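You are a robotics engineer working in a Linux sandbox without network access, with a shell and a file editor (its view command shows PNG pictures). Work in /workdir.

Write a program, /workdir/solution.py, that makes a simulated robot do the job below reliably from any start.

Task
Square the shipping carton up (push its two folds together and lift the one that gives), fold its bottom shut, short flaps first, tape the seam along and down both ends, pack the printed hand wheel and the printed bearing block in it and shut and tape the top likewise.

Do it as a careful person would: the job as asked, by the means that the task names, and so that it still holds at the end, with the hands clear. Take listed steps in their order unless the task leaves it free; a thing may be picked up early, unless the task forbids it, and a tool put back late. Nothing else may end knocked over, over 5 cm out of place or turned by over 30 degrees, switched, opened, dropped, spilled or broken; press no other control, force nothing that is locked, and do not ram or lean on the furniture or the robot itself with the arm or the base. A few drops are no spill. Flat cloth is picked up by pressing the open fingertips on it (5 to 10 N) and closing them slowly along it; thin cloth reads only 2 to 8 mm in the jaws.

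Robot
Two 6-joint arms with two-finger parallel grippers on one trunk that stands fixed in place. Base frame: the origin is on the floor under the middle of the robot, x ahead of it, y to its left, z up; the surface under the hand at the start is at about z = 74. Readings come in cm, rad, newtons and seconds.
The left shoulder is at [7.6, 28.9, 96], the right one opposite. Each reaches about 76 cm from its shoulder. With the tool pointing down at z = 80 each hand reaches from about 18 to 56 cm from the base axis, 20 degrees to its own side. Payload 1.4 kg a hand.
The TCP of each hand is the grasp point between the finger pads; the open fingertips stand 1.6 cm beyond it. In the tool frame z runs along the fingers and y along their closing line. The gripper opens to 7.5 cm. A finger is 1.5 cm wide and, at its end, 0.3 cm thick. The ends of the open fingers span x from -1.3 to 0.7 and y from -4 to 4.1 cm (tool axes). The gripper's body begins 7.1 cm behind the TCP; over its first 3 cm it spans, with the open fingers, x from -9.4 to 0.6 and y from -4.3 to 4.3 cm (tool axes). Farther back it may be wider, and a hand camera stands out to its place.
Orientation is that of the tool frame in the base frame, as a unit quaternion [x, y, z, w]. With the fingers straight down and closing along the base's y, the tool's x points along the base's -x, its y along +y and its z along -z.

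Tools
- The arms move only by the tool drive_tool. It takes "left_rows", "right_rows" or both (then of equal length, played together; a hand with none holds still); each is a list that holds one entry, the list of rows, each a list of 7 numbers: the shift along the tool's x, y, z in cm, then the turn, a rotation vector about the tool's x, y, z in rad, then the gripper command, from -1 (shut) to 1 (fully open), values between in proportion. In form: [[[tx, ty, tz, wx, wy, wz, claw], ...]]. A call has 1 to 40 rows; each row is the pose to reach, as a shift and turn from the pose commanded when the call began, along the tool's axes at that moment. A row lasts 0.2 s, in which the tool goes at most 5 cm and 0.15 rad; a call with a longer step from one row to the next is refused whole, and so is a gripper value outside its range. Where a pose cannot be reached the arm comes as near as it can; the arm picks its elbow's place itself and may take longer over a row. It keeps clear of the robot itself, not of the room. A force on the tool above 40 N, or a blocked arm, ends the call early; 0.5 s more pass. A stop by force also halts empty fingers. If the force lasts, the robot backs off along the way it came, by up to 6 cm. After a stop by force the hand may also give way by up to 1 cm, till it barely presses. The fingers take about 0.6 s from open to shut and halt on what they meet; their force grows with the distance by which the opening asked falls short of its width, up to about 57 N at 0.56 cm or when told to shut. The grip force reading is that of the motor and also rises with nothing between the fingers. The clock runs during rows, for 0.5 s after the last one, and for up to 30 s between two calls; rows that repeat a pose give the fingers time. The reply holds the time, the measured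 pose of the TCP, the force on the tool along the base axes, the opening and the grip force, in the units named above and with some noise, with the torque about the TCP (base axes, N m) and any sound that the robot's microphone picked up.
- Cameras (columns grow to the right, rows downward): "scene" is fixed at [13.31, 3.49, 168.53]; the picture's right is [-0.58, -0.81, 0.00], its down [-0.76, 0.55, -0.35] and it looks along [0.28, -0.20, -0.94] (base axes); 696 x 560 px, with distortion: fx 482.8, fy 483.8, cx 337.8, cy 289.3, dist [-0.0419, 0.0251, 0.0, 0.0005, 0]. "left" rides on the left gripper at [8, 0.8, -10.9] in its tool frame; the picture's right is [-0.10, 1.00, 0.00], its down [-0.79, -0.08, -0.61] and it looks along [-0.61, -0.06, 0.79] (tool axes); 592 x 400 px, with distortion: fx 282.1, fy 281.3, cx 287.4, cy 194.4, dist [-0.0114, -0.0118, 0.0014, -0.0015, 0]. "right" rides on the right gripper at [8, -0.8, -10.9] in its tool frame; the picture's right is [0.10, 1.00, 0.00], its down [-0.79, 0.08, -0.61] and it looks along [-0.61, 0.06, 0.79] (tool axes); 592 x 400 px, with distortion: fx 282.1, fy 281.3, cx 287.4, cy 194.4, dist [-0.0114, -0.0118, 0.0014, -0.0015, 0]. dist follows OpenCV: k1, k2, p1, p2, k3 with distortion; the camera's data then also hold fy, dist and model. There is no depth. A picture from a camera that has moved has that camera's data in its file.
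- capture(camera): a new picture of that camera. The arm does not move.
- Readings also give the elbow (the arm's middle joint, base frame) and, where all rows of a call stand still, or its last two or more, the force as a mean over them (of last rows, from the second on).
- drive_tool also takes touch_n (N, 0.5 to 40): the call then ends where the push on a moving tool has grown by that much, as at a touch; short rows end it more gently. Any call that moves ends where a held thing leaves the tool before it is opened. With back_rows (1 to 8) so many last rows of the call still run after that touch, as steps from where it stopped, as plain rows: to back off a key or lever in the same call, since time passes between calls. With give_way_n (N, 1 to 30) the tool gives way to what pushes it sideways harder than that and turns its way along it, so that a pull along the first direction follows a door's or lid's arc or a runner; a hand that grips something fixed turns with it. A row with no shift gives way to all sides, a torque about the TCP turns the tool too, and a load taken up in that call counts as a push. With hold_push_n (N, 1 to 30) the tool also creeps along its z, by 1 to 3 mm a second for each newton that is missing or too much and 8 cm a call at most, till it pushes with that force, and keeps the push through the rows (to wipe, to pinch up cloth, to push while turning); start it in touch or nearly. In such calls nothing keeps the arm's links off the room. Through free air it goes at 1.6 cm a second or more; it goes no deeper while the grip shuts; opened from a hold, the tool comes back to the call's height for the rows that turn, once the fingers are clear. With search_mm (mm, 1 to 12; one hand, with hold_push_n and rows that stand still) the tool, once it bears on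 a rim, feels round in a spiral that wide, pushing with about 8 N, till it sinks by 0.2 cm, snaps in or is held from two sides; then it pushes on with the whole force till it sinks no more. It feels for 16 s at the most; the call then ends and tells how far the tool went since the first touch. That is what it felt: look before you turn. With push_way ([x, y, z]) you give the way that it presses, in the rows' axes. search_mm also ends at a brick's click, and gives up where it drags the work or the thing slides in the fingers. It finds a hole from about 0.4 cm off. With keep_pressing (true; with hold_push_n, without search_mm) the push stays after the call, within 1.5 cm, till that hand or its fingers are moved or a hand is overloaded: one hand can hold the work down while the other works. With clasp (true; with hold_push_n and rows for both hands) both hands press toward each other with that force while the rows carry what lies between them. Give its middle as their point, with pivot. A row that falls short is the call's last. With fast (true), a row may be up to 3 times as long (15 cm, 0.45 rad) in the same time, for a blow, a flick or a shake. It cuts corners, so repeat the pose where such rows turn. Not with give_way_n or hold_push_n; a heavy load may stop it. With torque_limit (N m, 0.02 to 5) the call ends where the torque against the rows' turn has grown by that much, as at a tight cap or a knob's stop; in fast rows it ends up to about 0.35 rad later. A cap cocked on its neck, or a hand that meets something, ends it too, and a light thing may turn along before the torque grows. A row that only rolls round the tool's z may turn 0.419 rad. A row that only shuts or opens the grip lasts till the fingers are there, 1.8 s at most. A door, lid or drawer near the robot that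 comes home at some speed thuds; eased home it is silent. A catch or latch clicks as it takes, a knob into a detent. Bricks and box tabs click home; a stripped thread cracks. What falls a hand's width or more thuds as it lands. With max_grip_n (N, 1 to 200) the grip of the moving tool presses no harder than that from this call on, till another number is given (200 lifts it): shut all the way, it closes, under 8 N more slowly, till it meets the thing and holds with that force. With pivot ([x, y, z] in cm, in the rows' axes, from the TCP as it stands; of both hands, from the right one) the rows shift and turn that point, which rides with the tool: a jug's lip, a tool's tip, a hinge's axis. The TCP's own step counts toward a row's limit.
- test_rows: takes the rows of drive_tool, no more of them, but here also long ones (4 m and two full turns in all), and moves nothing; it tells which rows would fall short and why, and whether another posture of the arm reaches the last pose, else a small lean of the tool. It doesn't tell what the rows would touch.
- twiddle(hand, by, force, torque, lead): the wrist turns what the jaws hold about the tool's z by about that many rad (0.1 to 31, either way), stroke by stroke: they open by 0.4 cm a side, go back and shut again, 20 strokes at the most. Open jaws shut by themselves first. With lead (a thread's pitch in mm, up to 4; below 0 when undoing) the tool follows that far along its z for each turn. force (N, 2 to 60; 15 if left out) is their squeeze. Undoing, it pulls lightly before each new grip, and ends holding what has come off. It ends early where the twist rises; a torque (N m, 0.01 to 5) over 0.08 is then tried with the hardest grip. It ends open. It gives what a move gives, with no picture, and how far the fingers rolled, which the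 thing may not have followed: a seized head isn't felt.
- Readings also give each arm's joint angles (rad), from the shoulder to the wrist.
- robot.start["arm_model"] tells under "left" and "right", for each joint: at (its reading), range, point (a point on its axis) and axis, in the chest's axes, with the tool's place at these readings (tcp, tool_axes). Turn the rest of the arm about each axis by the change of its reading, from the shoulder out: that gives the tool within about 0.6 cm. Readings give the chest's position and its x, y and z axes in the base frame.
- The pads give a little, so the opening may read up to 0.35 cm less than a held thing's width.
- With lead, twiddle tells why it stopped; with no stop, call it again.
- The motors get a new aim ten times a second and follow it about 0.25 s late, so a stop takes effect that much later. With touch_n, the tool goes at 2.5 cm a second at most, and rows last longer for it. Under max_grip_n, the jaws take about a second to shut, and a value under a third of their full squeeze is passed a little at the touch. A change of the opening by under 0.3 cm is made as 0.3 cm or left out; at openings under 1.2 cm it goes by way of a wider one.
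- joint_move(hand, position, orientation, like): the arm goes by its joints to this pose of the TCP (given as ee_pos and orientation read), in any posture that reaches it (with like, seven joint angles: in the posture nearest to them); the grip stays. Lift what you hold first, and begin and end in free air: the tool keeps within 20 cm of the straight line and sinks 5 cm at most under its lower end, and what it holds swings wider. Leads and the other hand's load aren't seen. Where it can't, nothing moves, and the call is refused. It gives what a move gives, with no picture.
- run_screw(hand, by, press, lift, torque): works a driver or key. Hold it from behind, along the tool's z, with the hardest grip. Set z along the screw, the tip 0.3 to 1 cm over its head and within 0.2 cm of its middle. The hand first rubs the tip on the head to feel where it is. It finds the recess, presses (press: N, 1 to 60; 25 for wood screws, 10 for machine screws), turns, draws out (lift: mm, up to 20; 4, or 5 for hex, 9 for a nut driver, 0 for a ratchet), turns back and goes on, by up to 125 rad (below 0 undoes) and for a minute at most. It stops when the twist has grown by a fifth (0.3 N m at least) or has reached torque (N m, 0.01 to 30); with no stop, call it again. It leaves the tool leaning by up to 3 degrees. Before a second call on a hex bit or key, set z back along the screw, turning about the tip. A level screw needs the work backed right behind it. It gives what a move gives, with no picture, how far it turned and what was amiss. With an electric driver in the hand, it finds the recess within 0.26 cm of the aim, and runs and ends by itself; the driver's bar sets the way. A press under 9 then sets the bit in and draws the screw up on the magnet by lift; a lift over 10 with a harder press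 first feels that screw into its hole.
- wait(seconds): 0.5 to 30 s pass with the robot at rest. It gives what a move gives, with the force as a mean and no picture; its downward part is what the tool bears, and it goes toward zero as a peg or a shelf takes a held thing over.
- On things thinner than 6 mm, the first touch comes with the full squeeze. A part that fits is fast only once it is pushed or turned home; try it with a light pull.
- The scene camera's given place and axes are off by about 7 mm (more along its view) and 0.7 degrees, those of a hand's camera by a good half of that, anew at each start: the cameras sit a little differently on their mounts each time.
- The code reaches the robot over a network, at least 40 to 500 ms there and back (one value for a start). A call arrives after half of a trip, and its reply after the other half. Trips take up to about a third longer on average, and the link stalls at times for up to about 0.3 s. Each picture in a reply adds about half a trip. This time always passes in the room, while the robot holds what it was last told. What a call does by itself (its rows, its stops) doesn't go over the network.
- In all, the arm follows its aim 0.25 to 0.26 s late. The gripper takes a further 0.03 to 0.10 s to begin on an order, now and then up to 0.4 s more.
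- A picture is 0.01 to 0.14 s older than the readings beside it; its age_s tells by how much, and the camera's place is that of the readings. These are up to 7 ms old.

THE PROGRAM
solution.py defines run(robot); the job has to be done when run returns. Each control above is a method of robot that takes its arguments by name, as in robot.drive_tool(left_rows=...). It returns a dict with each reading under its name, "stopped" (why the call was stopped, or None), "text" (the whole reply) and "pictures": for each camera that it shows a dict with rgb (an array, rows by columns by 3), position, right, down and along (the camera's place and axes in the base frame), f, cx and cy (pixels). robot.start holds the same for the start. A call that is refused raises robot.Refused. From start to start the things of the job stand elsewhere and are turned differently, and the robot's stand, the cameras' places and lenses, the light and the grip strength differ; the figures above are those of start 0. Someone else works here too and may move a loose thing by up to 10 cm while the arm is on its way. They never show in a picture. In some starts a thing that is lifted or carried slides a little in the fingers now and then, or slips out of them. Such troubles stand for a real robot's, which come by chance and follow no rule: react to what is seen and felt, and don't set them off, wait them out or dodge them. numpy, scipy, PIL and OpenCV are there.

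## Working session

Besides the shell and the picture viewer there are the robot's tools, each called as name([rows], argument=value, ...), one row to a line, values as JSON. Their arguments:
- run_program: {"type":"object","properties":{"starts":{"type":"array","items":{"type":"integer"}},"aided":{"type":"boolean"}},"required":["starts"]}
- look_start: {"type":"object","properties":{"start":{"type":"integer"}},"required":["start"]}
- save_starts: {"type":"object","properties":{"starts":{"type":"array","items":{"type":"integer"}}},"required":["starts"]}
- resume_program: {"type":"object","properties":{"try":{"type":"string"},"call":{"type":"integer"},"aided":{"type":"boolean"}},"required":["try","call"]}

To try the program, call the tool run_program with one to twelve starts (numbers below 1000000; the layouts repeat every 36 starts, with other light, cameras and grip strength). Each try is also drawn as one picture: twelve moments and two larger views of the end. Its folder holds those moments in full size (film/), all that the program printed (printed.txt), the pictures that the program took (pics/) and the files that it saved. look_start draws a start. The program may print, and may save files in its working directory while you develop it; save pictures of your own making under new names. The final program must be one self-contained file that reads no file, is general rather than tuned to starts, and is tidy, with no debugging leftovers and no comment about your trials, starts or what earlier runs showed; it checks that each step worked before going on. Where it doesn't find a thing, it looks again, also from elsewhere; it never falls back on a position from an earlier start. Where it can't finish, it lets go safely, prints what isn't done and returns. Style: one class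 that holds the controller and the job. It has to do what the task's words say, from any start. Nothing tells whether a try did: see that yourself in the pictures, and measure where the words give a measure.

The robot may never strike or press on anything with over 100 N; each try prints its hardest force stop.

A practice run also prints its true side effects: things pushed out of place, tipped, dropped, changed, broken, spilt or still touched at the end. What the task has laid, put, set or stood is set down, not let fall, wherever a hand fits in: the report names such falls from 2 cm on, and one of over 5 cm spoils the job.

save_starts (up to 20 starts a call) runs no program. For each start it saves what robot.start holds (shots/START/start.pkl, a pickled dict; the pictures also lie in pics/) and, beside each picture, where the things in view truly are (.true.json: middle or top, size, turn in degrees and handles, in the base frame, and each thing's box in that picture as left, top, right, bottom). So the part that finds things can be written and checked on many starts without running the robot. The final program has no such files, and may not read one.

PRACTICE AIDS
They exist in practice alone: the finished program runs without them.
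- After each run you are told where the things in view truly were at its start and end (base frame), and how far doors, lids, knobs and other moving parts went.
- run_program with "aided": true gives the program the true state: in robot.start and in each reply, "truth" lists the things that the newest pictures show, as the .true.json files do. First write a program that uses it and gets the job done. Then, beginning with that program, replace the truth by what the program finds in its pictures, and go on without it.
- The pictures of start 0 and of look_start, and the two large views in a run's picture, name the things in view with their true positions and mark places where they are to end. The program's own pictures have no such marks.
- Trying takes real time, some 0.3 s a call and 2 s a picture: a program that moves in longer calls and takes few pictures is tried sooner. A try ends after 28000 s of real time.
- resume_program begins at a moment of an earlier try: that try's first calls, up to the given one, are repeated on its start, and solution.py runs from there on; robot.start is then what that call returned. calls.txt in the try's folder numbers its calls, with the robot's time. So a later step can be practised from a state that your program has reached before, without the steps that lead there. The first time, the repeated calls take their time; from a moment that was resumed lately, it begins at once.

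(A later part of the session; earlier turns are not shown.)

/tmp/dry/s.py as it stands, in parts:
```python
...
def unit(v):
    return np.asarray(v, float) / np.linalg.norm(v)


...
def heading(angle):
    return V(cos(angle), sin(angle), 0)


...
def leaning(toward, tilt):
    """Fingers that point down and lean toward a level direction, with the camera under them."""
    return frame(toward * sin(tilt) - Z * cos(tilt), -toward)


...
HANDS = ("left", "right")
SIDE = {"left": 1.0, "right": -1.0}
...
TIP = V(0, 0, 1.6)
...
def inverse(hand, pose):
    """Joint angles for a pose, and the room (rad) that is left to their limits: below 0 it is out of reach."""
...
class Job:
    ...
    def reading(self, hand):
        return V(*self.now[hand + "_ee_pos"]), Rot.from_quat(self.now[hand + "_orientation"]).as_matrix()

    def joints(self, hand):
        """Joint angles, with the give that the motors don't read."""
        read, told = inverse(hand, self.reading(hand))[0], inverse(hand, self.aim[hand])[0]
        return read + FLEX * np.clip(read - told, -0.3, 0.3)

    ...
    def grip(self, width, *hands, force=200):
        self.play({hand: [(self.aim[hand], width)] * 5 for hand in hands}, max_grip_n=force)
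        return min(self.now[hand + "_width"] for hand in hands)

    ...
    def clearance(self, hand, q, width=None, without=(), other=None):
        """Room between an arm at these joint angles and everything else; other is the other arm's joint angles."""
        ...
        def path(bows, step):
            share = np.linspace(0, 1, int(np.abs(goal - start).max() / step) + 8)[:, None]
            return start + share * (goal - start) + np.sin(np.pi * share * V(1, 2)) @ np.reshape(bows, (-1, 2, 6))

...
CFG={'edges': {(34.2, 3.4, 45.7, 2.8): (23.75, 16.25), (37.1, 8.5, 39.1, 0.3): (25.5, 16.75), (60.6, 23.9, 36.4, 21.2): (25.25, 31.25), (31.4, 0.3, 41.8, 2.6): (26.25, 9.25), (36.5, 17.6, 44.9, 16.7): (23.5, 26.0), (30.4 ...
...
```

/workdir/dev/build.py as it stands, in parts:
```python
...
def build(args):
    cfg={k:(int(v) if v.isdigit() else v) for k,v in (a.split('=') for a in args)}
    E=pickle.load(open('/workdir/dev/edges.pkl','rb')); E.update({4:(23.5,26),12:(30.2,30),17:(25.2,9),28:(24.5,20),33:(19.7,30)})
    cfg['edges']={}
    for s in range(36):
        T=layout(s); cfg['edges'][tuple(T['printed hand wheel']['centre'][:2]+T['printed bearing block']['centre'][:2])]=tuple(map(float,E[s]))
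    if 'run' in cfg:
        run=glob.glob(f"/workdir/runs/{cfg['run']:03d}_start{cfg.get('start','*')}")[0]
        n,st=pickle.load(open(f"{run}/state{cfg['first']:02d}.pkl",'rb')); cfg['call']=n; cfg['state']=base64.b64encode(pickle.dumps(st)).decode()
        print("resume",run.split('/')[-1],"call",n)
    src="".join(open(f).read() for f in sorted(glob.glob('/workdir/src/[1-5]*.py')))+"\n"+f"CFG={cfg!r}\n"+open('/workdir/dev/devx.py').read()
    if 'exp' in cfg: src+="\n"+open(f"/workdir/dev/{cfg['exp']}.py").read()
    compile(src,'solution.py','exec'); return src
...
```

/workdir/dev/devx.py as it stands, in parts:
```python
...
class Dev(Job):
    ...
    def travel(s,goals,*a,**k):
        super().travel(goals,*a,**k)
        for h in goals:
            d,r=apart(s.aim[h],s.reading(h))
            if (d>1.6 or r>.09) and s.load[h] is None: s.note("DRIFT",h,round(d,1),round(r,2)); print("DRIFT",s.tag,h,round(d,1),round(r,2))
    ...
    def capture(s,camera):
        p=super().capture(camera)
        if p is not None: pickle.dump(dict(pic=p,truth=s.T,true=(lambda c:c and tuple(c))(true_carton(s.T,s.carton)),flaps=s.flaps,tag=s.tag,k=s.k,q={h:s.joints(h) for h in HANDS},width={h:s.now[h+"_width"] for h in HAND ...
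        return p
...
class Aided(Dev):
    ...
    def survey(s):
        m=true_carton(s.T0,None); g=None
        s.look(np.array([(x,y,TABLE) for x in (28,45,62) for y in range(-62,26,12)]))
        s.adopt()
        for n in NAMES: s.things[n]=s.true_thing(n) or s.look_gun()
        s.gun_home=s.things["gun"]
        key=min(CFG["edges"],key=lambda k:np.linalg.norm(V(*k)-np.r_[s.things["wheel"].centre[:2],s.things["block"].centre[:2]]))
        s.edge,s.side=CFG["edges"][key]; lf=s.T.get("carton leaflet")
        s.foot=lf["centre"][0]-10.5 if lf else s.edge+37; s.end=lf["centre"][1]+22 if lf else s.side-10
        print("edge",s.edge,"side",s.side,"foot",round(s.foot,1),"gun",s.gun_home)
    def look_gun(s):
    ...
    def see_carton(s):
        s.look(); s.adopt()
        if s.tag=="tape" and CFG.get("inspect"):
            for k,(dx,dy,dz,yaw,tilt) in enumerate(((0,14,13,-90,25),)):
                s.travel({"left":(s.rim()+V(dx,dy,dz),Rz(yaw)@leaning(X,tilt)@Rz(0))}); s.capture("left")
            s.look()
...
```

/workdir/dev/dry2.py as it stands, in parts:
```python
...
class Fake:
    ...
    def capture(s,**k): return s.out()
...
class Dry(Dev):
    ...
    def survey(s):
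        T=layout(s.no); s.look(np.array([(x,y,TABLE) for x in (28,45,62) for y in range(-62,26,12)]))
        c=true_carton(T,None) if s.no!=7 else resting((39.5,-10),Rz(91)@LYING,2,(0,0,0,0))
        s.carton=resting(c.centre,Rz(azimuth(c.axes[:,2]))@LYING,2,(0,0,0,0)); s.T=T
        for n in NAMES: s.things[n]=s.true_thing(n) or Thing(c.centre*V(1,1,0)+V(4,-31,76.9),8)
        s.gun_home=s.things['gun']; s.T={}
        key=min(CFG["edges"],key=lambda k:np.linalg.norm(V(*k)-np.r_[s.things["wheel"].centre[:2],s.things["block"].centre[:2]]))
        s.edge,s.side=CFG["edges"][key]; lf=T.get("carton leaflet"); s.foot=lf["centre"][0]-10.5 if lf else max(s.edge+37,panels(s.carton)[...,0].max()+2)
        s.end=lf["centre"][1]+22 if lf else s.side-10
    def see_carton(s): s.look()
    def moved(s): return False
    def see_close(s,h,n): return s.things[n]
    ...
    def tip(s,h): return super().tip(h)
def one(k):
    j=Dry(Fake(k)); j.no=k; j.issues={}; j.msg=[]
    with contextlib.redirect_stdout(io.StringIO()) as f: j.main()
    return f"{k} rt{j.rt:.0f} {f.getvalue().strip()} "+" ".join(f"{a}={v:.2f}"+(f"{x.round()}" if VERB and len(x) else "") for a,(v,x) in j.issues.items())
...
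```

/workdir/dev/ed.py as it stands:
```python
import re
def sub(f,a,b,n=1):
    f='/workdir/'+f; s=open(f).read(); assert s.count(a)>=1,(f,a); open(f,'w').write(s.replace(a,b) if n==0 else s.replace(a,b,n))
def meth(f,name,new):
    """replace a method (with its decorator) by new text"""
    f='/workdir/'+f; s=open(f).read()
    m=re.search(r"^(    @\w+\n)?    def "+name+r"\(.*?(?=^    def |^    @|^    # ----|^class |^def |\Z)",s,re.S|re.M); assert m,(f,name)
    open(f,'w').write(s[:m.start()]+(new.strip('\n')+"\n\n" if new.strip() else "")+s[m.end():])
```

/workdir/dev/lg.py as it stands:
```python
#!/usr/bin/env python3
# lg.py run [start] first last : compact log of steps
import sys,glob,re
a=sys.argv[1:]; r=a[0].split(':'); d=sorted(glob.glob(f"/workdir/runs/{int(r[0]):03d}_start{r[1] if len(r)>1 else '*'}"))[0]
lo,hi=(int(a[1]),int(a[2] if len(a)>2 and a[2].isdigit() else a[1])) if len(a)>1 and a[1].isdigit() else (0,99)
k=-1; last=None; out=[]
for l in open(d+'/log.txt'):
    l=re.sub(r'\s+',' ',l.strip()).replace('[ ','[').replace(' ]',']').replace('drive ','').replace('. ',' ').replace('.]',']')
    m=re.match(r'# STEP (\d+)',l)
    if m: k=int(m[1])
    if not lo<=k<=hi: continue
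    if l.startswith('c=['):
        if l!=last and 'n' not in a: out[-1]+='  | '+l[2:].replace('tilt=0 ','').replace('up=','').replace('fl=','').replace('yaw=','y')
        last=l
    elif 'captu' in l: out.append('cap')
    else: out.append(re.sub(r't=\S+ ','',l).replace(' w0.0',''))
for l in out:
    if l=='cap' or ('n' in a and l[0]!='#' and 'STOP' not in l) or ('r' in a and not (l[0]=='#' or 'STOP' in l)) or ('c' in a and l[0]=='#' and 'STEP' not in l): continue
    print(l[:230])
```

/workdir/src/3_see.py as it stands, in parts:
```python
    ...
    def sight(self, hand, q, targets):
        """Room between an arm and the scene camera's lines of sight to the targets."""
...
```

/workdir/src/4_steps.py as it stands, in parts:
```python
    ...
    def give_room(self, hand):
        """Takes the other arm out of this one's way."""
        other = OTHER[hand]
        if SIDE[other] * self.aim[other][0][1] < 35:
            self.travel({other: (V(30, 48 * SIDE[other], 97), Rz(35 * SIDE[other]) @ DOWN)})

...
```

View /workdir/runs/080_start9/film.png

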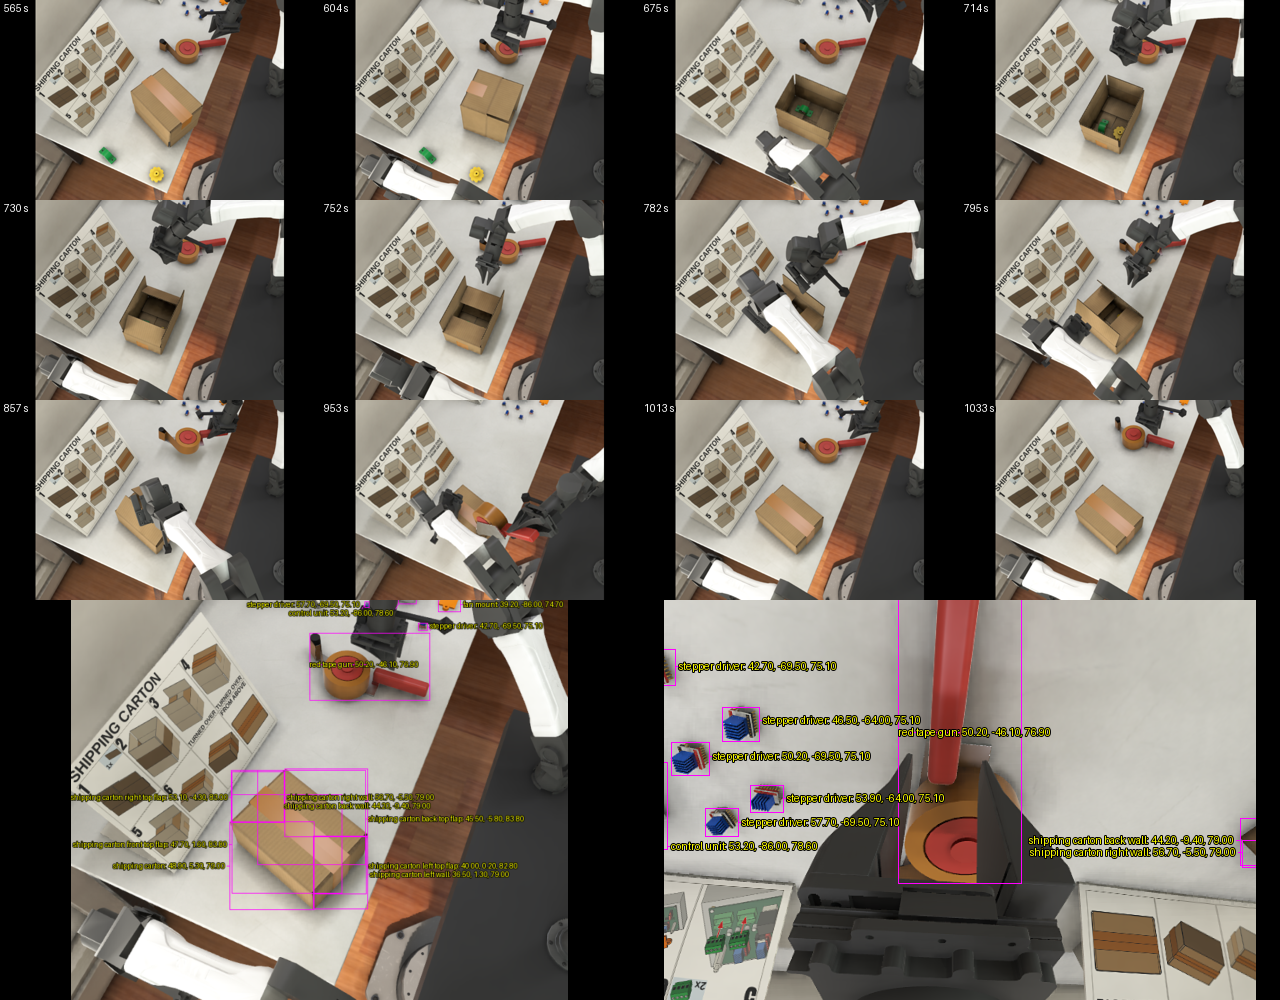

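```bash
cd /workdir; python3 dev/lg.py 80 20 20 r | cut -c1-120 | sed 's/# ROLL //; s/ off .*\] */ /'; ls runs/080_start9 | grep cap | tail -8
```

```text
# STEP 20 tape
# SEEN c=[46.6 -2.2 79] up=+t yaw=162 tilsh=89 fl=- - - 90|94 53 94 53 WANT c=[46.6 -2.2 79] up=+t yaw=162 tilsh=89 fl=9
[7.5 -7 3.2] 86 [0 0 0] read [7.7 -6.9 3.5] true~ [7.7 -7 3.4] 
[7.5 -7 1.2] 86 [-0 -0 -3.5] read [7.5 -7.1 1.4] true~ [7.3 -7.2 1.2] 
# FEEL [0 0 0.2]
[7.5 -13.8 -3] 86 [0 0 0] read [7.6 -13.5 -2.8] true~ [7.5 -13.6 -2.9] 
[7.5 -11.3 -3] 86 [0 2.5 0] read [7.5 -10.8 -2.4] true~ [7.5 -10.9 -2.4] 
# FEEL [0 0.4 0.2]
[14.9 0 -3] 88 [0 0 0] read [15 0.6 -3.1] true~ [14.9 0.6 -3.2] 
[12.9 0 -3] 88 [-2.5 -0 -0] read [12.8 0.2 -3.2] true~ [12.5 0.1 -3.5] 
# FEEL [-0 0.4 0.2]
[12.9 0 -2.6] 88 [-4.5 -0 -0] read [13.5 0.4 -2.4] true~ [12.7 0.2 -2.9] RIP
[12.9 0 -4] 88 [-4.5 -0 -0] read [13.5 0.5 -3.4] true~ [12.8 0.3 -4] 
[12.9 0 -5.2] 88 [-4.5 -0 -0] read [13.5 0.5 -5.1] true~ [12.8 0.3 -5.6] RIPRIP SNAP
[12.9 0 -4] 88 [-4.5 -0 -0] read [13.5 0.4 -4.2] true~ [12.8 0.2 -4.7] RIP SNAP
[12.9 0 -2.6] 88 [-4.5 -0 -0] read [13.5 0.4 -2.5] true~ [12.8 0.1 -3] RIP
[12.9 0 -0.9] 88 [-4.5 -0 -0] read [13.5 0.3 -0.6] true~ [12.7 0 -1.1] RIP
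[13.7 0 -0.5] 88 [0 0 0] read [13.9 0.6 0.1] true~ [13.8 0.6 -0] 
[13.2 0 3.2] 86 [0 0 0] read [13 0.3 3.5] true~ [13.1 0.2 3.4] 
[7.6 0 3.2] 83 [0 0 0] read [7.6 0.6 3.4] true~ [7.7 0.5 3.3] 
[7.6 0 1.2] 83 [-0 -0 -3.5] read [7.2 -0 1.3] true~ [7.1 -0.1 1.1] RIP
[7.6 0 1.2] 82 [-0 -0 -7] read [7.6 0.7 1.6] true~ [7.3 0.4 1.1] 
[8.4 0 1.2] 82 [-0 -0 -7] read [7.9 0.6 1.5] true~ [7.4 0.5 1.1] 
[9.1 0 1.2] 83 [-0 -0 -7] read [8.2 0.6 1.5] true~ [7.9 0.5 1.1] 
[9.7 0 1.2] 83 [-0 -0 -7] read [8.9 0.3 1.5] true~ [8.6 0.3 1] 
[10.2 0 1.2] 83 [-0 -0 -7] read [9.5 0.3 1.5] true~ [9.2 0.3 1.1] RIP
[7.6 0 1.2] 82 [-0 -0 -7] read [9.6 0.6 1.6] true~ [9.4 0.3 1.1] 
[6.7 0 1.2] 81 [-0 -0 -7] read [8.6 0.5 1.7] true~ [8.4 0.2 1.1] RIP
[5.8 0 1.2] 80 [-0 -0 -7] read [6.6 0.3 1.7] true~ [6.3 -0 1] RIP
[4.9 0 1.2] 80 [-0 -0 -7] read [4.9 0.4 1.7] true~ [4.6 -0.1 1.1] RIP
[4 0 1.2] 79 [-0 -0 -7] read [3.8 0.5 1.8] true~ [3.5 0 1.1] RIP
[3.1 0 1.2] 78 [-0 -0 -7] read [3.2 0.4 1.8] true~ [2.9 -0 1.1] 
[2.2 0 1.2] 76 [-0 -0 -7] read [2.3 0.5 1.8] true~ [2 -0.1 1.1] RIP
[1.3 0 1.2] 74 [-0 -0 -7] read [1.2 0.3 1.9] true~ [0.8 -0.3 1.1] 
[0.4 0 1.2] 71 [-0 -0 -7] read [0.1 0.3 1.9] true~ [-0.2 -0.3 1.1] RIP
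[-0.5 0 1.2] 69 [-0 -0 -7] read [-0.5 0.4 2] true~ [-0.8 -0.2 1.1] 
[-1.4 0 1.2] 67 [-0 -0 -7] read [-1.5 0.4 2.1] true~ [-1.8 -0.2 1.2] RIP
[-2.3 0 1.2] 64 [-0 -0 -7] read [-2.5 0.5 2.1] true~ [-2.6 -0.1 1.1] 
[-3.2 0 1.2] 61 [-0 -0 -7] read [-3.4 0.4 2.2] true~ [-3.5 -0.3 1.1] RIP
[-4.1 0 1.2] 59 [-0 -0 -7] read [-4.4 0.2 2.2] true~ [-4.6 -0.4 1.2] 
[-5 0 1.2] 56 [-0 -0 -7] read [-5.1 0.2 2.3] true~ [-5.4 -0.4 1.2] RIP
[-5.9 0 1.2] 53 [-0 -0 -7] read [-5.7 0.4 2.3] true~ [-5.9 -0.4 1.2] 
[-6.8 0 1.2] 51 [-0 -0 -7] read [-6.9 0.4 2.3] true~ [-7 -0.2 1.2] RIP
[-7.7 0 1.2] 48 [-0 -0 -7] read [-7.7 0.3 2.3] true~ [-7.8 -0.3 1.2] 
[-7.7 0 1.2] 48 [-0 -0 -2] read [-8.6 0.2 1.5] true~ [-8.4 0.2 1.1] 
[-7.7 0 1.2] 48 [-0 -0 -6] read [-7.4 1.5 2.3] true~ [-7.7 1.1 1.2] 
[-8.4 0 1.2] 46 [-0 -0 -6] read [-8.8 0.3 2.2] true~ [-8.8 -0.3 1.2] RIP
[-9.1 0 1.2] 43 [-0 -0 -6] read [-9 0.1 2.2] true~ [-9 -0.4 1.2] 
[-9.8 0 1.2] 41 [-0 -0 -6] read [-9.6 0.1 2.1] true~ [-9.5 -0.5 1.1] 
[-10.5 0 1.2] 38 [-0 -0 -6] read [-10.2 0.1 2.1] true~ [-10.1 -0.2 1.2] 
[-11.2 0 1.2] 36 [-0 -0 -6] read [-14 -1.1 -2.6] true~ [-14 -1.1 -3] 
[-14.1 0 -1.5] 36 [0 0 0] read [-16 1.9 -1.1] true~ [-15.7 1.8 -1.4] 
[-14.1 0 -3] 36 [0 0 0] read [-15.8 0.6 -2.7] true~ [-15.6 0.6 -3] 
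[-12.9 0 -3] 36 [2.5 0 0] read [-12.8 -0.8 -1.6] true~ [-12.7 -0.7 -1.9] 
[-11.4 0 -3] 36 [2.5 0 0] read [-12.4 1 -2.7] true~ [-12.3 1 -2.9] 
[-9.9 0 -3] 36 [2.5 0 0] read [-12.5 1.7 -3.1] true~ [-12.3 1.5 -3.3] RIP
# FEEL [0.4 0.4 0.4]
[-12.9 0 -2.6] 36 [4.2 0 -0.5] read [-12.6 0.2 -2.5] true~ [-12.4 -0.1 -2.7] 
[-12.9 0 -1.2] 36 [4.2 0 -0.5] read [-12.5 -0.3 -1.5] true~ [-12.4 -0.5 -1.7] 
[-12.9 0 -2.6] 36 [4.2 0 -0.5] read [-12.5 0.4 -1.9] true~ [-12.4 -0 -2.1] RIP
[-12.9 0 -4] 36 [4.2 0 -0.5] read [-12.6 0.9 -3] true~ [-12.4 0.5 -3.3] RIP
[-12.9 0 -5.2] 36 [4.2 0 -0.5] read [-12.6 0.9 -4.2] true~ [-12.3 0.5 -4.5] RIP
[-14.9 0 -5] 46 [0 0 0] read [-14.1 0.3 -4.5] true~ [-14.2 0.2 -4.9] 
# SEEN c=[46.6 -2 79] up=+t yaw=162 tilsh=89 fl=- - - -|- - - - WANT c=[46.6 -2.2 79] up=+t yaw=162 tilsh=89 fl=90 90|90
cap341_scene.pkl
cap344_right.pkl
cap349_scene.pkl
cap426_scene.pkl
cap428_left.pkl
cap430_scene.pkl
cap432_right.pkl
cap439_scene.pkl
```

```bash
cd /workdir; python3 - <<'E'
import pickle,cv2,numpy as np
def g(f): return pickle.load(open('runs/080_start9/'+f,'rb'))['pic']['rgb'][...,::-1]
a=g('cap426_scene.pkl'); b=g('cap428_left.pkl')
a=cv2.resize(a[210:450,200:460],None,fx=2.5,fy=2.5,interpolation=cv2.INTER_CUBIC); b=cv2.resize(b,(int(600*592/400),600))
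cv2.imwrite('/tmp/a.png',np.hstack([a,b]))
E
```

```text
(no output)
```

View /tmp/a.png

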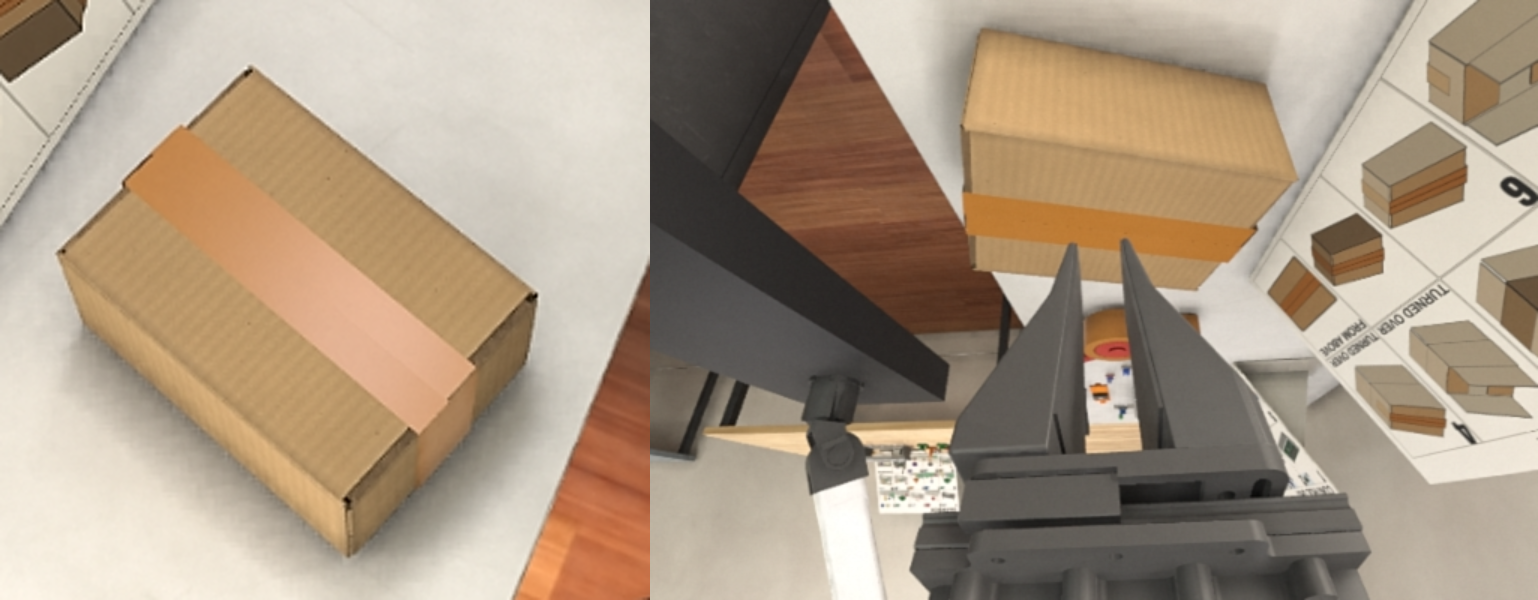

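```bash
cd /workdir; cat >> src/3_see.py <<'E'

    def show_fingers(self, hand):
        """Holds the shut fingertips between the scene camera and the flat carton, across the line of sight."""
        options = []
        for aside, way, tilt in product((6, 0), range(-90, 91, 15), (30, 42, 55)):
            behind = self.carton.centre + SIDE[hand] * aside * self.carton.axes[:, 0] * np.sign(self.carton.axes[1, 0])
            ray = unit(behind - self.eye)
            R = leaning(heading(way), tilt)
            pose = (behind + ray * 6 / ray[2] - R @ TIP, R)
            q, reach = inverse(hand, pose)
            if reach > 0.15 and self.clearance(hand, q, 0, ("arm",)) > 2:
                ahead = pose[0] + R @ TIP + 3 * unit(R[:, 2] - ray * (ray @ R[:, 2]))
                options.append((min(self.sight(hand, q, ahead[None]), 2) - 3 * max(R[:, 2] @ ray, 0.4) + aside / 30, pose))
        self.give_room(hand)
        self.travel({hand: (*max(options, key=lambda option: option[0])[1], 0)})
        self.grip(0, hand)
        return self.capture("scene")

E
python3 - <<'E'
import sys; sys.path.insert(0,'dev')
from ed import *
sub('dev/devx.py',"""        print("edge",s.edge""","""        for h in HANDS: s.show_fingers(h); s.capture(h)
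        print("edge",s.edge""")
sub('dev/devx.py',"""q={h:s.joints(h) for h in HANDS},""","""q={h:s.joints(h) for h in HANDS},read={h:s.reading(h) for h in HANDS},""")
sub('dev/devx.py',"""        if s.tag=="tape" and CFG.get("inspect"):""","""        if 0:""")
sub('dev/dry2.py',"""        s.end=lf["centre"][1]+22 if lf else s.side-10
""","""        s.end=lf["centre"][1]+22 if lf else s.side-10
        for h in HANDS: s.show_fingers(h)
""")
E
sed -i 's/def one(k):/def one(k):\n    CFG["last"]=int(os.environ.get("LAST",99))/' dev/dry2.py; LAST=0 python3 dev/dry2.py | grep -v "DONE 0 [0-9]* t [0-9]* real [0-9]* $"; python3 dev/build.py
```

```text
(no output)
```

run_program(starts=[0,7,11,17,27,33], aided=true)

```text
start 0: the program ran to its end; ended at 1024 s after 412 calls; force stops 0; side effects: none; picture: runs/081_start0/film.png
truly, at the start (base frame, cm): shipping carton middle [37.8, -14.4, 74.2], turned -90.0 degrees; printed hand wheel middle [34.2, 3.4, 75.5], turned -122.0 degrees; shipping carton inside top [33.6, -14.3, 81.8], turned -90.0 degrees; printed bearing block middle [45.7, 2.8, 75.7], turned -108.0 degrees; shipping carton back wall middle [37.7, -29.3, 75.1], turned to 178.0 degrees (shut 90.0, open 0.0); shipping carton back bottom flap middle [29.1, -29.3, 75.1], turned to 0.0 degrees (shut 90.0, open 0.0); shipping carton left wall middle [37.8, -11.3, 74.8], turned to 2.0 degrees (shut 90.0, open 0.0); shipping carton front bottom flap middle [29.2, -14.3, 74.2], turned to 0.0 degrees (shut 90.0, open 0.0); shipping carton back top flap middle [46.4, -29.4, 75.1], turned to 0.0 degrees (shut 90.0, open 0.0); shipping carton left bottom flap middle [29.6, -11.3, 74.8], turned to 0.0 degrees (shut 90.0, open 0.0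); shipping carton front top flap middle [46.4, -14.4, 74.2], turned to 0.0 degrees (shut 90.0, open 0.0); shipping carton left top flap middle [46.0, -11.4, 74.8], turned to 0.0 degrees (shut 90.0, open 0.0); red tape gun middle [46.5, -56.8, 76.9], turned 1.0 degrees
truly, at the end (base frame, cm): shipping carton middle [47.0, 2.6, 79.0], turned -21.0 degrees; printed hand wheel middle [39.5, -7.9, 76.2], turned -42.0 degrees; printed bearing block middle [41.1, -0.9, 76.4], turned 157.0 degrees; red tape gun middle [46.7, -57.0, 76.9], turned 0.0 degrees; stepper driver middle [41.5, -69.0, 75.1], turned 82.0 degrees; stepper driver middle [48.9, -69.0, 75.1], turned -5.0 degrees; stepper driver middle [37.7, -74.5, 75.1], turned -90.0 degrees; stepper driver middle [45.2, -74.5, 75.1], turned -98.0 degrees; stepper driver middle [52.7, -74.5, 75.1], turned 100.0 degrees; control unit middle [48.2, -91.0, 78.6], turned -90.0 degrees; fan mount middle [34.2, -91.0, 74.7], turned -90.0 degrees
truly, parts that move: shipping carton back wall turns from 90 (shut) to 0 (open) degrees: 178 at the start, 45.7 to 178 on the way, 91 at the end; shipping carton back bottom flap turns from 90 (shut) to 0 (open) degrees: 0 at the start, -7.6 to 90.6 on the way, 90 at the end; shipping carton left wall turns from 90 (shut) to 0 (open) degrees: 2 at the start, 2 to 134.3 on the way, 89 at the end; shipping carton front bottom flap turns from 90 (shut) to 0 (open) degrees: 0 at the start, -3.4 to 90.8 on the way, 90 at the end; shipping carton back top flap turns from 90 (shut) to 0 (open) degrees: 0 at the start, -3.3 to 90.9 on the way, 90.9 at the end; shipping carton left bottom flap turns from 90 (shut) to 0 (open) degrees: 0 at the start, 0 to 162 on the way, 89.7 at the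 end; shipping carton front top flap turns from 90 (shut) to 0 (open) degrees: 0 at the start, -5.2 to 90.7 on the way, 90.6 at the end; shipping carton left top flap turns from 90 (shut) to 0 (open) degrees: 0 at the start, -7.9 to 161.3 on the way, 97.3 at the end
edge 23.75 side 16.25 foot 60.8 gun Thing(centre=array([ 46.5, -56.8,  76.9]), yaw=1.0)
st 42,-7,-25 44,-5,-16 MOVED gun tape [1.6 0.  0. ]
DONE 22 412 t 1024 real 959

start 7: the program ran to its end; ended at 490 s after 177 calls; force stops 0; side effects: tape gun is still touched; picture: runs/081_start7/film.png
truly, at the start (base frame, cm): printed hand wheel middle [23.9, 12.1, 75.5], turned 75.0 degrees; shipping carton inside top [46.7, -5.4, 81.8], turned -179.0 degrees; printed bearing block middle [48.1, 9.4, 75.7], turned -25.0 degrees; red tape gun middle [41.6, -49.1, 76.9], turned 10.0 degrees; stepper driver middle [36.5, -64.0, 75.1], turned 82.0 degrees; stepper driver middle [43.9, -64.0, 75.1], turned -5.0 degrees; stepper driver middle [32.7, -69.5, 75.1], turned -90.0 degrees; stepper driver middle [40.2, -69.5, 75.1], turned -98.0 degrees; stepper driver middle [47.7, -69.5, 75.1], turned 100.0 degrees; fan mount middle [29.2, -86.0, 74.7], turned -90.0 degrees; shipping carton back top flap middle [32.0, -18.6, 75.1], turned to 0.0 degrees (shut 90.0, open 0.0); control unit middle [43.2, -86.0, 78.6], turned -90.0 degrees; shipping carton right top flap middle [29.0, -18.3, 74.4], turned to -0.0 degrees (shut 90.0, open 0.0); shipping carton front top flap middle [47.0, -18.2, 74.2], turned to 0.0 degrees (shut 90.0, open 0.0); shipping carton left top flap middle [50.0, -17.8, 74.8], turned to 0.0 degrees (shut 90.0, open 0.0)
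truly, at the end (base frame, cm): shipping carton middle [42.4, -36.3, 86.4], turned 5.0 degrees; printed hand wheel middle [29.2, 16.6, 75.5], turned 69.0 degrees; printed bearing block middle [55.2, 15.4, 75.7], turned -16.0 degrees; shipping carton back bottom flap middle [41.7, -21.1, 95.0], turned to 1.8 degrees (shut 90.0, open 0.0); red tape gun middle [39.6, -47.5, 84.0], turned 19.0 degrees; shipping carton back wall middle [41.7, -21.0, 86.4], turned to 92.6 degrees (shut 90.0, open 0.0); shipping carton left bottom flap middle [35.2, -29.4, 90.5], turned to 94.8 degrees (shut 90.0, open 0.0); stepper driver middle [36.5, -64.0, 75.1], turned 82.0 degrees; shipping carton front top flap middle [42.4, -36.2, 77.8], turned to 1.6 degrees (shut 90.0, open 0.0); shipping carton front bottom flap middle [42.1, -33.3, 93.5], turned to 53.2 degrees (shut 90.0, open 0.0); shipping carton right bottom flap middle [48.9, -27.9, 90.6], turned to 92.8 degrees (shut 90.0, open 0.0); stepper driver middle [43.9, -64.0, 75.1], turned -5.0 degrees; shipping carton left wall middle [31.4, -29.6, 86.4], turned to 87.4 degrees (shut 90.0, open 0.0); stepper driver middle [32.7, -69.5, 75.1], turned -90.0 degrees; stepper driver middle [40.2, -69.5, 75.1], turned -98.0 degrees; shipping carton back top flap middle [41.7, -20.9, 77.8], turned to -1.4 degrees (shut 90.0, open 0.0)
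truly, parts that move: shipping carton back top flap turns from 90 (shut) to 0 (open) degrees: 0 at the start, -3.4 to 1.4 on the way, -1.4 at the end; shipping carton right top flap turns from 90 (shut) to 0 (open) degrees: -0 at the start, -0 to 0.2 on the way, 0.2 at the end; shipping carton front top flap turns from 90 (shut) to 0 (open) degrees: 0 at the start, 0 to 12.4 on the way, 1.6 at the end; shipping carton left top flap turns from 90 (shut) to 0 (open) degrees: 0 at the start, -2 to 0 on the way, -1.3 at the end; shipping carton back wall turns from 90 (shut) to 0 (open) degrees: 178 at the start, 45 to 178 on the way, 92.6 at the end; shipping carton back bottom flap turns from 90 (shut) to 0 (open) degrees: 0 at the start, -7.9 to 10.8 on the way, 1.8 at the end; shipping carton left wall turns from 90 (shut) to 0 (open) degrees: 2 at the start, 2 to 135 on the way, 87.4 at the end; shipping carton front bottom flap turns from 90 (shut) to 0 (open) degrees: 0 at the start, -1.9 to 90.4 on the way, 53.2 at the end
edge 19.5 side 21.0 foot 61.1 gun Thing(centre=array([ 41.6, -49.1,  76.9]), yaw=10.0)
st 42,-7,-25 44,-3,-13 MOVED wheel slide [1.3 0.8 0. ]
MOVED carton tape [-0.7 -9.6  0. ]
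MOVED carton tape [ 1.9 -9.7  0. ]
FAIL 10 tape call 176: Trouble('a pose is out of reach') @ tape:1192 > travel:1382 > travel:398

start 11: the program ran to its end; ended at 369 s after 122 calls; force stops 0; side effects: none; picture: runs/081_start11/film.png
truly, at the start (base frame, cm): shipping carton middle [48.9, -16.6, 74.2], turned -58.0 degrees; printed hand wheel middle [44.5, 3.3, 75.5], turned -166.0 degrees; shipping carton inside top [45.4, -18.8, 81.8], turned -58.0 degrees; printed bearing block middle [67.0, 3.2, 75.7], turned -149.0 degrees; shipping carton left bottom flap middle [40.3, -18.4, 74.8], turned to 0.0 degrees (shut 90.0, open 0.0); shipping carton front bottom flap middle [41.6, -21.2, 74.2], turned to 0.0 degrees (shut 90.0, open 0.0); shipping carton left wall middle [47.3, -14.0, 74.8], turned to 2.0 degrees (shut 90.0, open 0.0); shipping carton back bottom flap middle [49.6, -33.8, 75.1], turned to 0.0 degrees (shut 90.0, open 0.0); shipping carton left top flap middle [54.3, -9.6, 74.8], turned to 0.0 degrees (shut 90.0, open 0.0); shipping carton back wall middle [56.9, -29.2, 75.1], turned to 178.0 degrees (shut 90.0, open 0.0); shipping carton front top flap middle [56.2, -12.0, 74.2], turned to 0.0 degrees (shut 90.0, open 0.0); shipping carton back top flap middle [64.2, -24.6, 75.1], turned to 0.0 degrees (shut 90.0, open 0.0)
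truly, at the end (base frame, cm): shipping carton middle [42.8, -9.7, 86.4], turned -23.0 degrees; printed hand wheel middle [55.6, 7.0, 75.5], turned 169.0 degrees; shipping carton inside top [45.8, -2.7, 90.6], turned -23.0 degrees; printed bearing block middle [67.0, 3.2, 75.7], turned -149.0 degrees; shipping carton front bottom flap middle [44.0, -6.9, 93.5], turned to 53.3 degrees (shut 90.0, open 0.0); shipping carton left bottom flap middle [39.8, -0.2, 90.5], turned to 94.5 degrees (shut 90.0, open 0.0); shipping carton right bottom flap middle [52.5, -5.4, 90.5], turned to 94.7 degrees (shut 90.0, open 0.0); shipping carton back bottom flap middle [48.3, 1.3, 93.5], turned to 53.3 degrees (shut 90.0, open 0.0); shipping carton left wall middle [36.3, 1.4, 86.4], turned to 87.4 degrees (shut 90.0, open 0.0); shipping carton right wall middle [56.0, -7.0, 86.4], turned to 87.4 degrees (shut 90.0, open 0.0); shipping carton front top flap middle [42.8, -9.7, 77.8], turned to 0.4 degrees (shut 90.0, open 0.0); shipping carton back wall middle [49.5, 4.1, 86.4], turned to 92.6 degrees (shut 90.0, open 0.0); shipping carton left top flap middle [36.3, 1.5, 78.2], turned to -1.1 degrees (shut 90.0, open 0.0); shipping carton back top flap middle [49.4, 4.0, 77.8], turned to 1.8 degrees (shut 90.0, open 0.0)
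truly, parts that move: shipping carton left bottom flap turns from 90 (shut) to 0 (open) degrees: 0 at the start, 0 to 159.9 on the way, 94.5 at the end; shipping carton front bottom flap turns from 90 (shut) to 0 (open) degrees: 0 at the start, -2.6 to 90.4 on the way, 53.3 at the end; shipping carton left wall turns from 90 (shut) to 0 (open) degrees: 2 at the start, 2 to 134.3 on the way, 87.4 at the end; shipping carton back bottom flap turns from 90 (shut) to 0 (open) degrees: 0 at the start, -7.2 to 90.4 on the way, 53.3 at the end; shipping carton left top flap turns from 90 (shut) to 0 (open) degrees: 0 at the start, -3.3 to 0 on the way, -1.1 at the end; shipping carton back wall turns from 90 (shut) to 0 (open) degrees: 178 at the start, 45.7 to 178 on the way, 92.6 at the end; shipping carton front top flap turns from 90 (shut) to 0 (open) degrees: 0 at the start, 0 to 12.4 on the way, 0.4 at the end; shipping carton back top flap turns from 90 (shut) to 0 (open) degrees: 0 at the start, -0.1 to 1.8 on the way, 1.8 at the end
edge 34.0 side 10.25 foot 71.0 gun Thing(centre=array([ 58.9, -56.9,  76.9]), yaw=31.0)
st 46,-3,-22 47,-1,-19 FAIL 9 ready gun call 121: Trouble('a pose is out of reach') @ ready_gun:1112 > swivel_gun:1096 > take_gun:1064 > travel:1382 > travel:398

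start 17: the program ran to its end; ended at 5 s after 3 calls; force stops 0; side effects: none; picture: runs/081_start17/film.png
truly, at the start (base frame, cm): shipping carton middle [44.7, -24.8, 74.2], turned -83.0 degrees; printed hand wheel middle [38.3, 1.7, 75.5], turned 49.0 degrees; shipping carton inside top [40.6, -25.4, 81.8], turned -83.0 degrees; printed bearing block middle [54.2, 0.3, 75.7], turned 75.0 degrees; shipping carton left bottom flap middle [36.2, -22.9, 74.8], turned to 0.0 degrees (shut 90.0, open 0.0); shipping carton front bottom flap middle [36.2, -25.9, 74.2], turned to 0.0 degrees (shut 90.0, open 0.0); shipping carton back bottom flap middle [38.1, -40.8, 75.1], turned to 0.0 degrees (shut 90.0, open 0.0); shipping carton left wall middle [44.4, -21.9, 74.8], turned to 2.0 degrees (shut 90.0, open 0.0); shipping carton back wall middle [46.6, -39.7, 75.1], turned to 178.0 degrees (shut 90.0, open 0.0); shipping carton left top flap middle [52.5, -20.8, 74.8], turned to 0.0 degrees (shut 90.0, open 0.0); shipping carton front top flap middle [53.3, -23.8, 74.2], turned to 0.0 degrees (shut 90.0, open 0.0); shipping carton back top flap middle [55.2, -38.6, 75.1], turned to 0.0 degrees (shut 90.0, open 0.0)
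truly, at the end (base frame, cm): shipping carton middle [44.7, -24.8, 74.2], turned -83.0 degrees; printed hand wheel middle [38.3, 1.7, 75.5], turned 49.0 degrees; shipping carton inside top [40.6, -25.4, 81.8], turned -83.0 degrees; printed bearing block middle [54.2, 0.3, 75.7], turned 75.0 degrees; stepper driver middle [37.7, -79.5, 75.1], turned -90.0 degrees; stepper driver middle [41.5, -74.0, 75.1], turned 82.0 degrees; fan mount middle [34.2, -96.0, 74.7], turned -90.0 degrees
truly, parts that move: shipping carton left bottom flap turns from 90 (shut) to 0 (open) degrees: 0 at the start, 0 to 0 on the way, 0 at the end; shipping carton front bottom flap turns from 90 (shut) to 0 (open) degrees: 0 at the start, 0 to 0 on the way, 0 at the end; shipping carton back bottom flap turns from 90 (shut) to 0 (open) degrees: 0 at the start, 0 to 0 on the way, 0 at the end; shipping carton left wall turns from 90 (shut) to 0 (open) degrees: 2 at the start, 2 to 2 on the way, 2 at the end; shipping carton back wall turns from 90 (shut) to 0 (open) degrees: 178 at the start, 178 to 178 on the way, 178 at the end; shipping carton left top flap turns from 90 (shut) to 0 (open) degrees: 0 at the start, 0 to 0 on the way, 0 at the end; shipping carton front top flap turns from 90 (shut) to 0 (open) degrees: 0 at the start, 0 to 0 on the way, 0 at the end; shipping carton back top flap turns from 90 (shut) to 0 (open) degrees: 0 at the start, 0 to 0 on the way, 0 at the end
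FAIL 0 survey call 2: Trouble('a pose is out of reach') @ <lambda>:1308 > survey:1443 > look_gun:1451 > travel:1382 > travel:398

start 27: the program ran to its end; ended at 835 s after 328 calls; force stops 0; side effects: post carton back top is still touched; post carton front top is still touched; picture: runs/081_start27/film.png
truly, at the start (base frame, cm): shipping carton middle [43.2, -5.5, 74.2], turned -90.0 degrees; printed hand wheel middle [33.0, 9.2, 75.5], turned 38.0 degrees; shipping carton inside top [39.0, -5.5, 81.8], turned -90.0 degrees; printed bearing block middle [57.3, 16.7, 75.7], turned 49.0 degrees; shipping carton back bottom flap middle [34.6, -20.5, 75.1], turned to 0.0 degrees (shut 90.0, open 0.0); shipping carton front bottom flap middle [34.6, -5.5, 74.2], turned to 0.0 degrees (shut 90.0, open 0.0); shipping carton left bottom flap middle [35.0, -2.5, 74.8], turned to 0.0 degrees (shut 90.0, open 0.0); shipping carton back wall middle [43.2, -20.5, 75.1], turned to 178.0 degrees (shut 90.0, open 0.0); shipping carton left wall middle [43.2, -2.5, 74.8], turned to 2.0 degrees (shut 90.0, open 0.0); shipping carton back top flap middle [51.8, -20.5, 75.1], turned to 0.0 degrees (shut 90.0, open 0.0); shipping carton front top flap middle [51.8, -5.5, 74.2], turned to 0.0 degrees (shut 90.0, open 0.0); shipping carton left top flap middle [51.4, -2.5, 74.8], turned to 0.0 degrees (shut 90.0, open 0.0); red tape gun middle [46.6, -44.1, 76.9], turned 10.0 degrees
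truly, at the end (base frame, cm): shipping carton middle [45.3, 5.1, 79.0], turned -13.0 degrees; printed hand wheel middle [38.3, -4.7, 76.2], turned -180.0 degrees; shipping carton back top flap middle [42.2, -9.5, 87.6], turned to 5.6 degrees (shut 90.0, open 0.0); shipping carton front top flap middle [45.3, 5.1, 87.6], turned to 1.4 degrees (shut 90.0, open 0.0); shipping carton left top flap middle [37.0, -0.7, 84.2], turned to 78.1 degrees (shut 90.0, open 0.0); shipping carton back wall middle [42.1, -9.9, 79.0], turned to 91.1 degrees (shut 90.0, open 0.0); shipping carton right top flap middle [50.4, -4.0, 83.2], turned to 92.9 degrees (shut 90.0, open 0.0); shipping carton left wall middle [33.3, 0.1, 79.0], turned to 88.9 degrees (shut 90.0, open 0.0); shipping carton back bottom flap middle [43.0, -6.2, 74.2], turned to 90.0 degrees (shut 90.0, open 0.0); shipping carton front bottom flap middle [44.5, 1.4, 74.2], turned to 90.2 degrees (shut 90.0, open 0.0); shipping carton right wall middle [54.1, -4.8, 79.0], turned to 88.9 degrees (shut 90.0, open 0.0); shipping carton right bottom flap middle [50.4, -4.0, 74.6], turned to 89.9 degrees (shut 90.0, open 0.0); red tape gun middle [41.1, -40.8, 76.9], turned 20.0 degrees; carton leaflet middle [76.6, -15.0, 87.3], turned -90.0 degrees
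truly, parts that move: shipping carton back bottom flap turns from 90 (shut) to 0 (open) degrees: 0 at the start, -7.9 to 90.4 on the way, 90 at the end; shipping carton front bottom flap turns from 90 (shut) to 0 (open) degrees: 0 at the start, -3.4 to 90.6 on the way, 90.2 at the end; shipping carton left bottom flap turns from 90 (shut) to 0 (open) degrees: 0 at the start, 0 to 150.6 on the way, 90 at the end; shipping carton back wall turns from 90 (shut) to 0 (open) degrees: 178 at the start, 50.2 to 178 on the way, 91.1 at the end; shipping carton left wall turns from 90 (shut) to 0 (open) degrees: 2 at the start, 2 to 129.8 on the way, 88.9 at the end; shipping carton back top flap turns from 90 (shut) to 0 (open) degrees: 0 at the start, -4.4 to 5.6 on the way, 5.6 at the end; shipping carton front top flap turns from 90 (shut) to 0 (open) degrees: 0 at the start, -2.3 to 10.1 on the way, 1.4 at the end; shipping carton left top flap turns from 90 (shut) to 0 (open) degrees: 0 at the start, -3.7 to 133.2 on the way, 78.1 at the end
edge 24.5 side 24.25 foot 61.5 gun Thing(centre=array([ 46.6, -44.1,  76.9]), yaw=10.0)
st 42,-7,-25 44,-1,-13 [83] drive t=182.1 r5 [ 48.6 -11.   96.8] F[2.3 1.8 1.4] w4.48 
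  # TEXT right hand out of reach, approached as far as the arm can: row 1 (row 1: the arm can't take that pose from this posture; short by 0.0 cm and 0.07 rad)
DRIFT turn back right 1.9 0.08
MOVED gun tape [0.8 1.3 0. ]
DRIFT pack block right 1.8 0.07
DRIFT turn back right 2.0 0.08
[327] drive t=835.0 l22 [42.7  5.  91.9] F[-0.3  1.1  1. ] w2.83 r22 [39.7 -7.3 91. ] F[-0.5  0.7  0.5] w2.8  STOP stopped in row 19 (right hand): the held thing left the tool; the commanded pose is now the measured one
        c=[43.7 -2.4 79. ] up=+t yaw=167 tilt=0 sh=89 fl=- 90 90 90|78 1 93 6
FAIL 18 fold long call 327: Trouble('stopped in row 19 (right hand): the held thing left the tool; the commanded pose is now the measured one') @ <lambda>:1306 > fold:993 > tuck:964 > follow:314 > play:1379 > play:301

start 33: the program ran to its end; ended at 983 s after 393 calls; force stops 0; side effects: none; picture: runs/081_start33/film.png
truly, at the start (base frame, cm): shipping carton middle [35.1, 2.4, 74.2], turned -77.0 degrees; printed hand wheel middle [36.1, 21.6, 75.5], turned 172.0 degrees; shipping carton inside top [31.0, 1.4, 81.8], turned -77.0 degrees; printed bearing block middle [46.0, 24.4, 75.7], turned 140.0 degrees; shipping carton front bottom flap middle [26.7, 0.4, 74.2], turned to 0.0 degrees (shut 90.0, open 0.0); shipping carton left bottom flap middle [26.4, 3.4, 74.8], turned to 0.0 degrees (shut 90.0, open 0.0); shipping carton back bottom flap middle [30.1, -14.2, 75.1], turned to 0.0 degrees (shut 90.0, open 0.0); shipping carton left wall middle [34.5, 5.3, 74.8], turned to 2.0 degrees (shut 90.0, open 0.0); shipping carton back wall middle [38.5, -12.2, 75.1], turned to 178.0 degrees (shut 90.0, open 0.0); shipping carton left top flap middle [42.5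, 7.2, 74.8], turned to 0.0 degrees (shut 90.0, open 0.0); shipping carton front top flap middle [43.5, 4.3, 74.2], turned to 0.0 degrees (shut 90.0, open 0.0); shipping carton back top flap middle [46.9, -10.3, 75.1], turned to 0.0 degrees (shut 90.0, open 0.0); carton leaflet middle [65.8, 1.4, 87.3], turned -100.0 degrees; red tape gun middle [38.7, -41.5, 76.9], turned 9.0 degrees
truly, at the end (base frame, cm): shipping carton middle [35.9, -17.3, 79.0], turned 156.0 degrees; printed hand wheel middle [42.5, -9.2, 76.2], turned 145.0 degrees; red tape gun middle [38.6, -41.9, 76.9], turned 8.0 degrees; stepper driver middle [36.5, -54.0, 75.1], turned 82.0 degrees; stepper driver middle [43.9, -54.0, 75.1], turned -5.0 degrees; stepper driver middle [32.7, -59.5, 75.1], turned -90.0 degrees; stepper driver middle [40.2, -59.5, 75.1], turned -98.0 degrees; stepper driver middle [47.7, -59.5, 75.1], turned 100.0 degrees; shipping carton front top flap middle [37.5, -13.9, 83.8], turned to 90.6 degrees (shut 90.0, open 0.0); shipping carton front bottom flap middle [37.5, -13.9, 74.2], turned to 90.0 degrees (shut 90.0, open 0.0); fan mount middle [29.2, -76.0, 74.7], turned -90.0 degrees; shipping carton left top flap middle [45.4, -13.1, 83.0], turned to 95.8 degrees (shut 90.0, open 0.0); control unit middle [43.2, -76.0, 78.6], turned -90.0 degrees; shipping carton left wall middle [48.9, -14.7, 79.0], turned to 90.2 degrees (shut 90.0, open 0.0); shipping carton right top flap middle [32.8, -7.6, 83.1], turned to 95.0 degrees (shut 90.0, open 0.0); shipping carton back top flap middle [40.7, -6.8, 83.8], turned to 90.7 degrees (shut 90.0, open 0.0)
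truly, parts that move: shipping carton front bottom flap turns from 90 (shut) to 0 (open) degrees: 0 at the start, -0.1 to 90.6 on the way, 90 at the end; shipping carton left bottom flap turns from 90 (shut) to 0 (open) degrees: 0 at the start, 0 to 159 on the way, 89.9 at the end; shipping carton back bottom flap turns from 90 (shut) to 0 (open) degrees: 0 at the start, -7.1 to 90.6 on the way, 90 at the end; shipping carton left wall turns from 90 (shut) to 0 (open) degrees: 2 at the start, 2 to 135 on the way, 90.2 at the end; shipping carton back wall turns from 90 (shut) to 0 (open) degrees: 178 at the start, 45 to 178 on the way, 89.8 at the end; shipping carton left top flap turns from 90 (shut) to 0 (open) degrees: 0 at the start, -8.4 to 158.5 on the way, 95.8 at the end; shipping carton front top flap turns from 90 (shut) to 0 (open) degrees: 0 at the start, -7.1 to 90.6 on the way, 90.6 at the end; shipping carton back top flap turns from 90 (shut) to 0 (open) degrees: 0 at the start, -0.8 to 90.7 on the way, 90.7 at the end
edge 19.7 side 30.0 foot 56.7 gun Thing(centre=array([ 38.7, -41.5,  76.9]), yaw=9.0)
st 42,-7,-25 39,-11,-25 DONE 22 393 t 982 real 920
```

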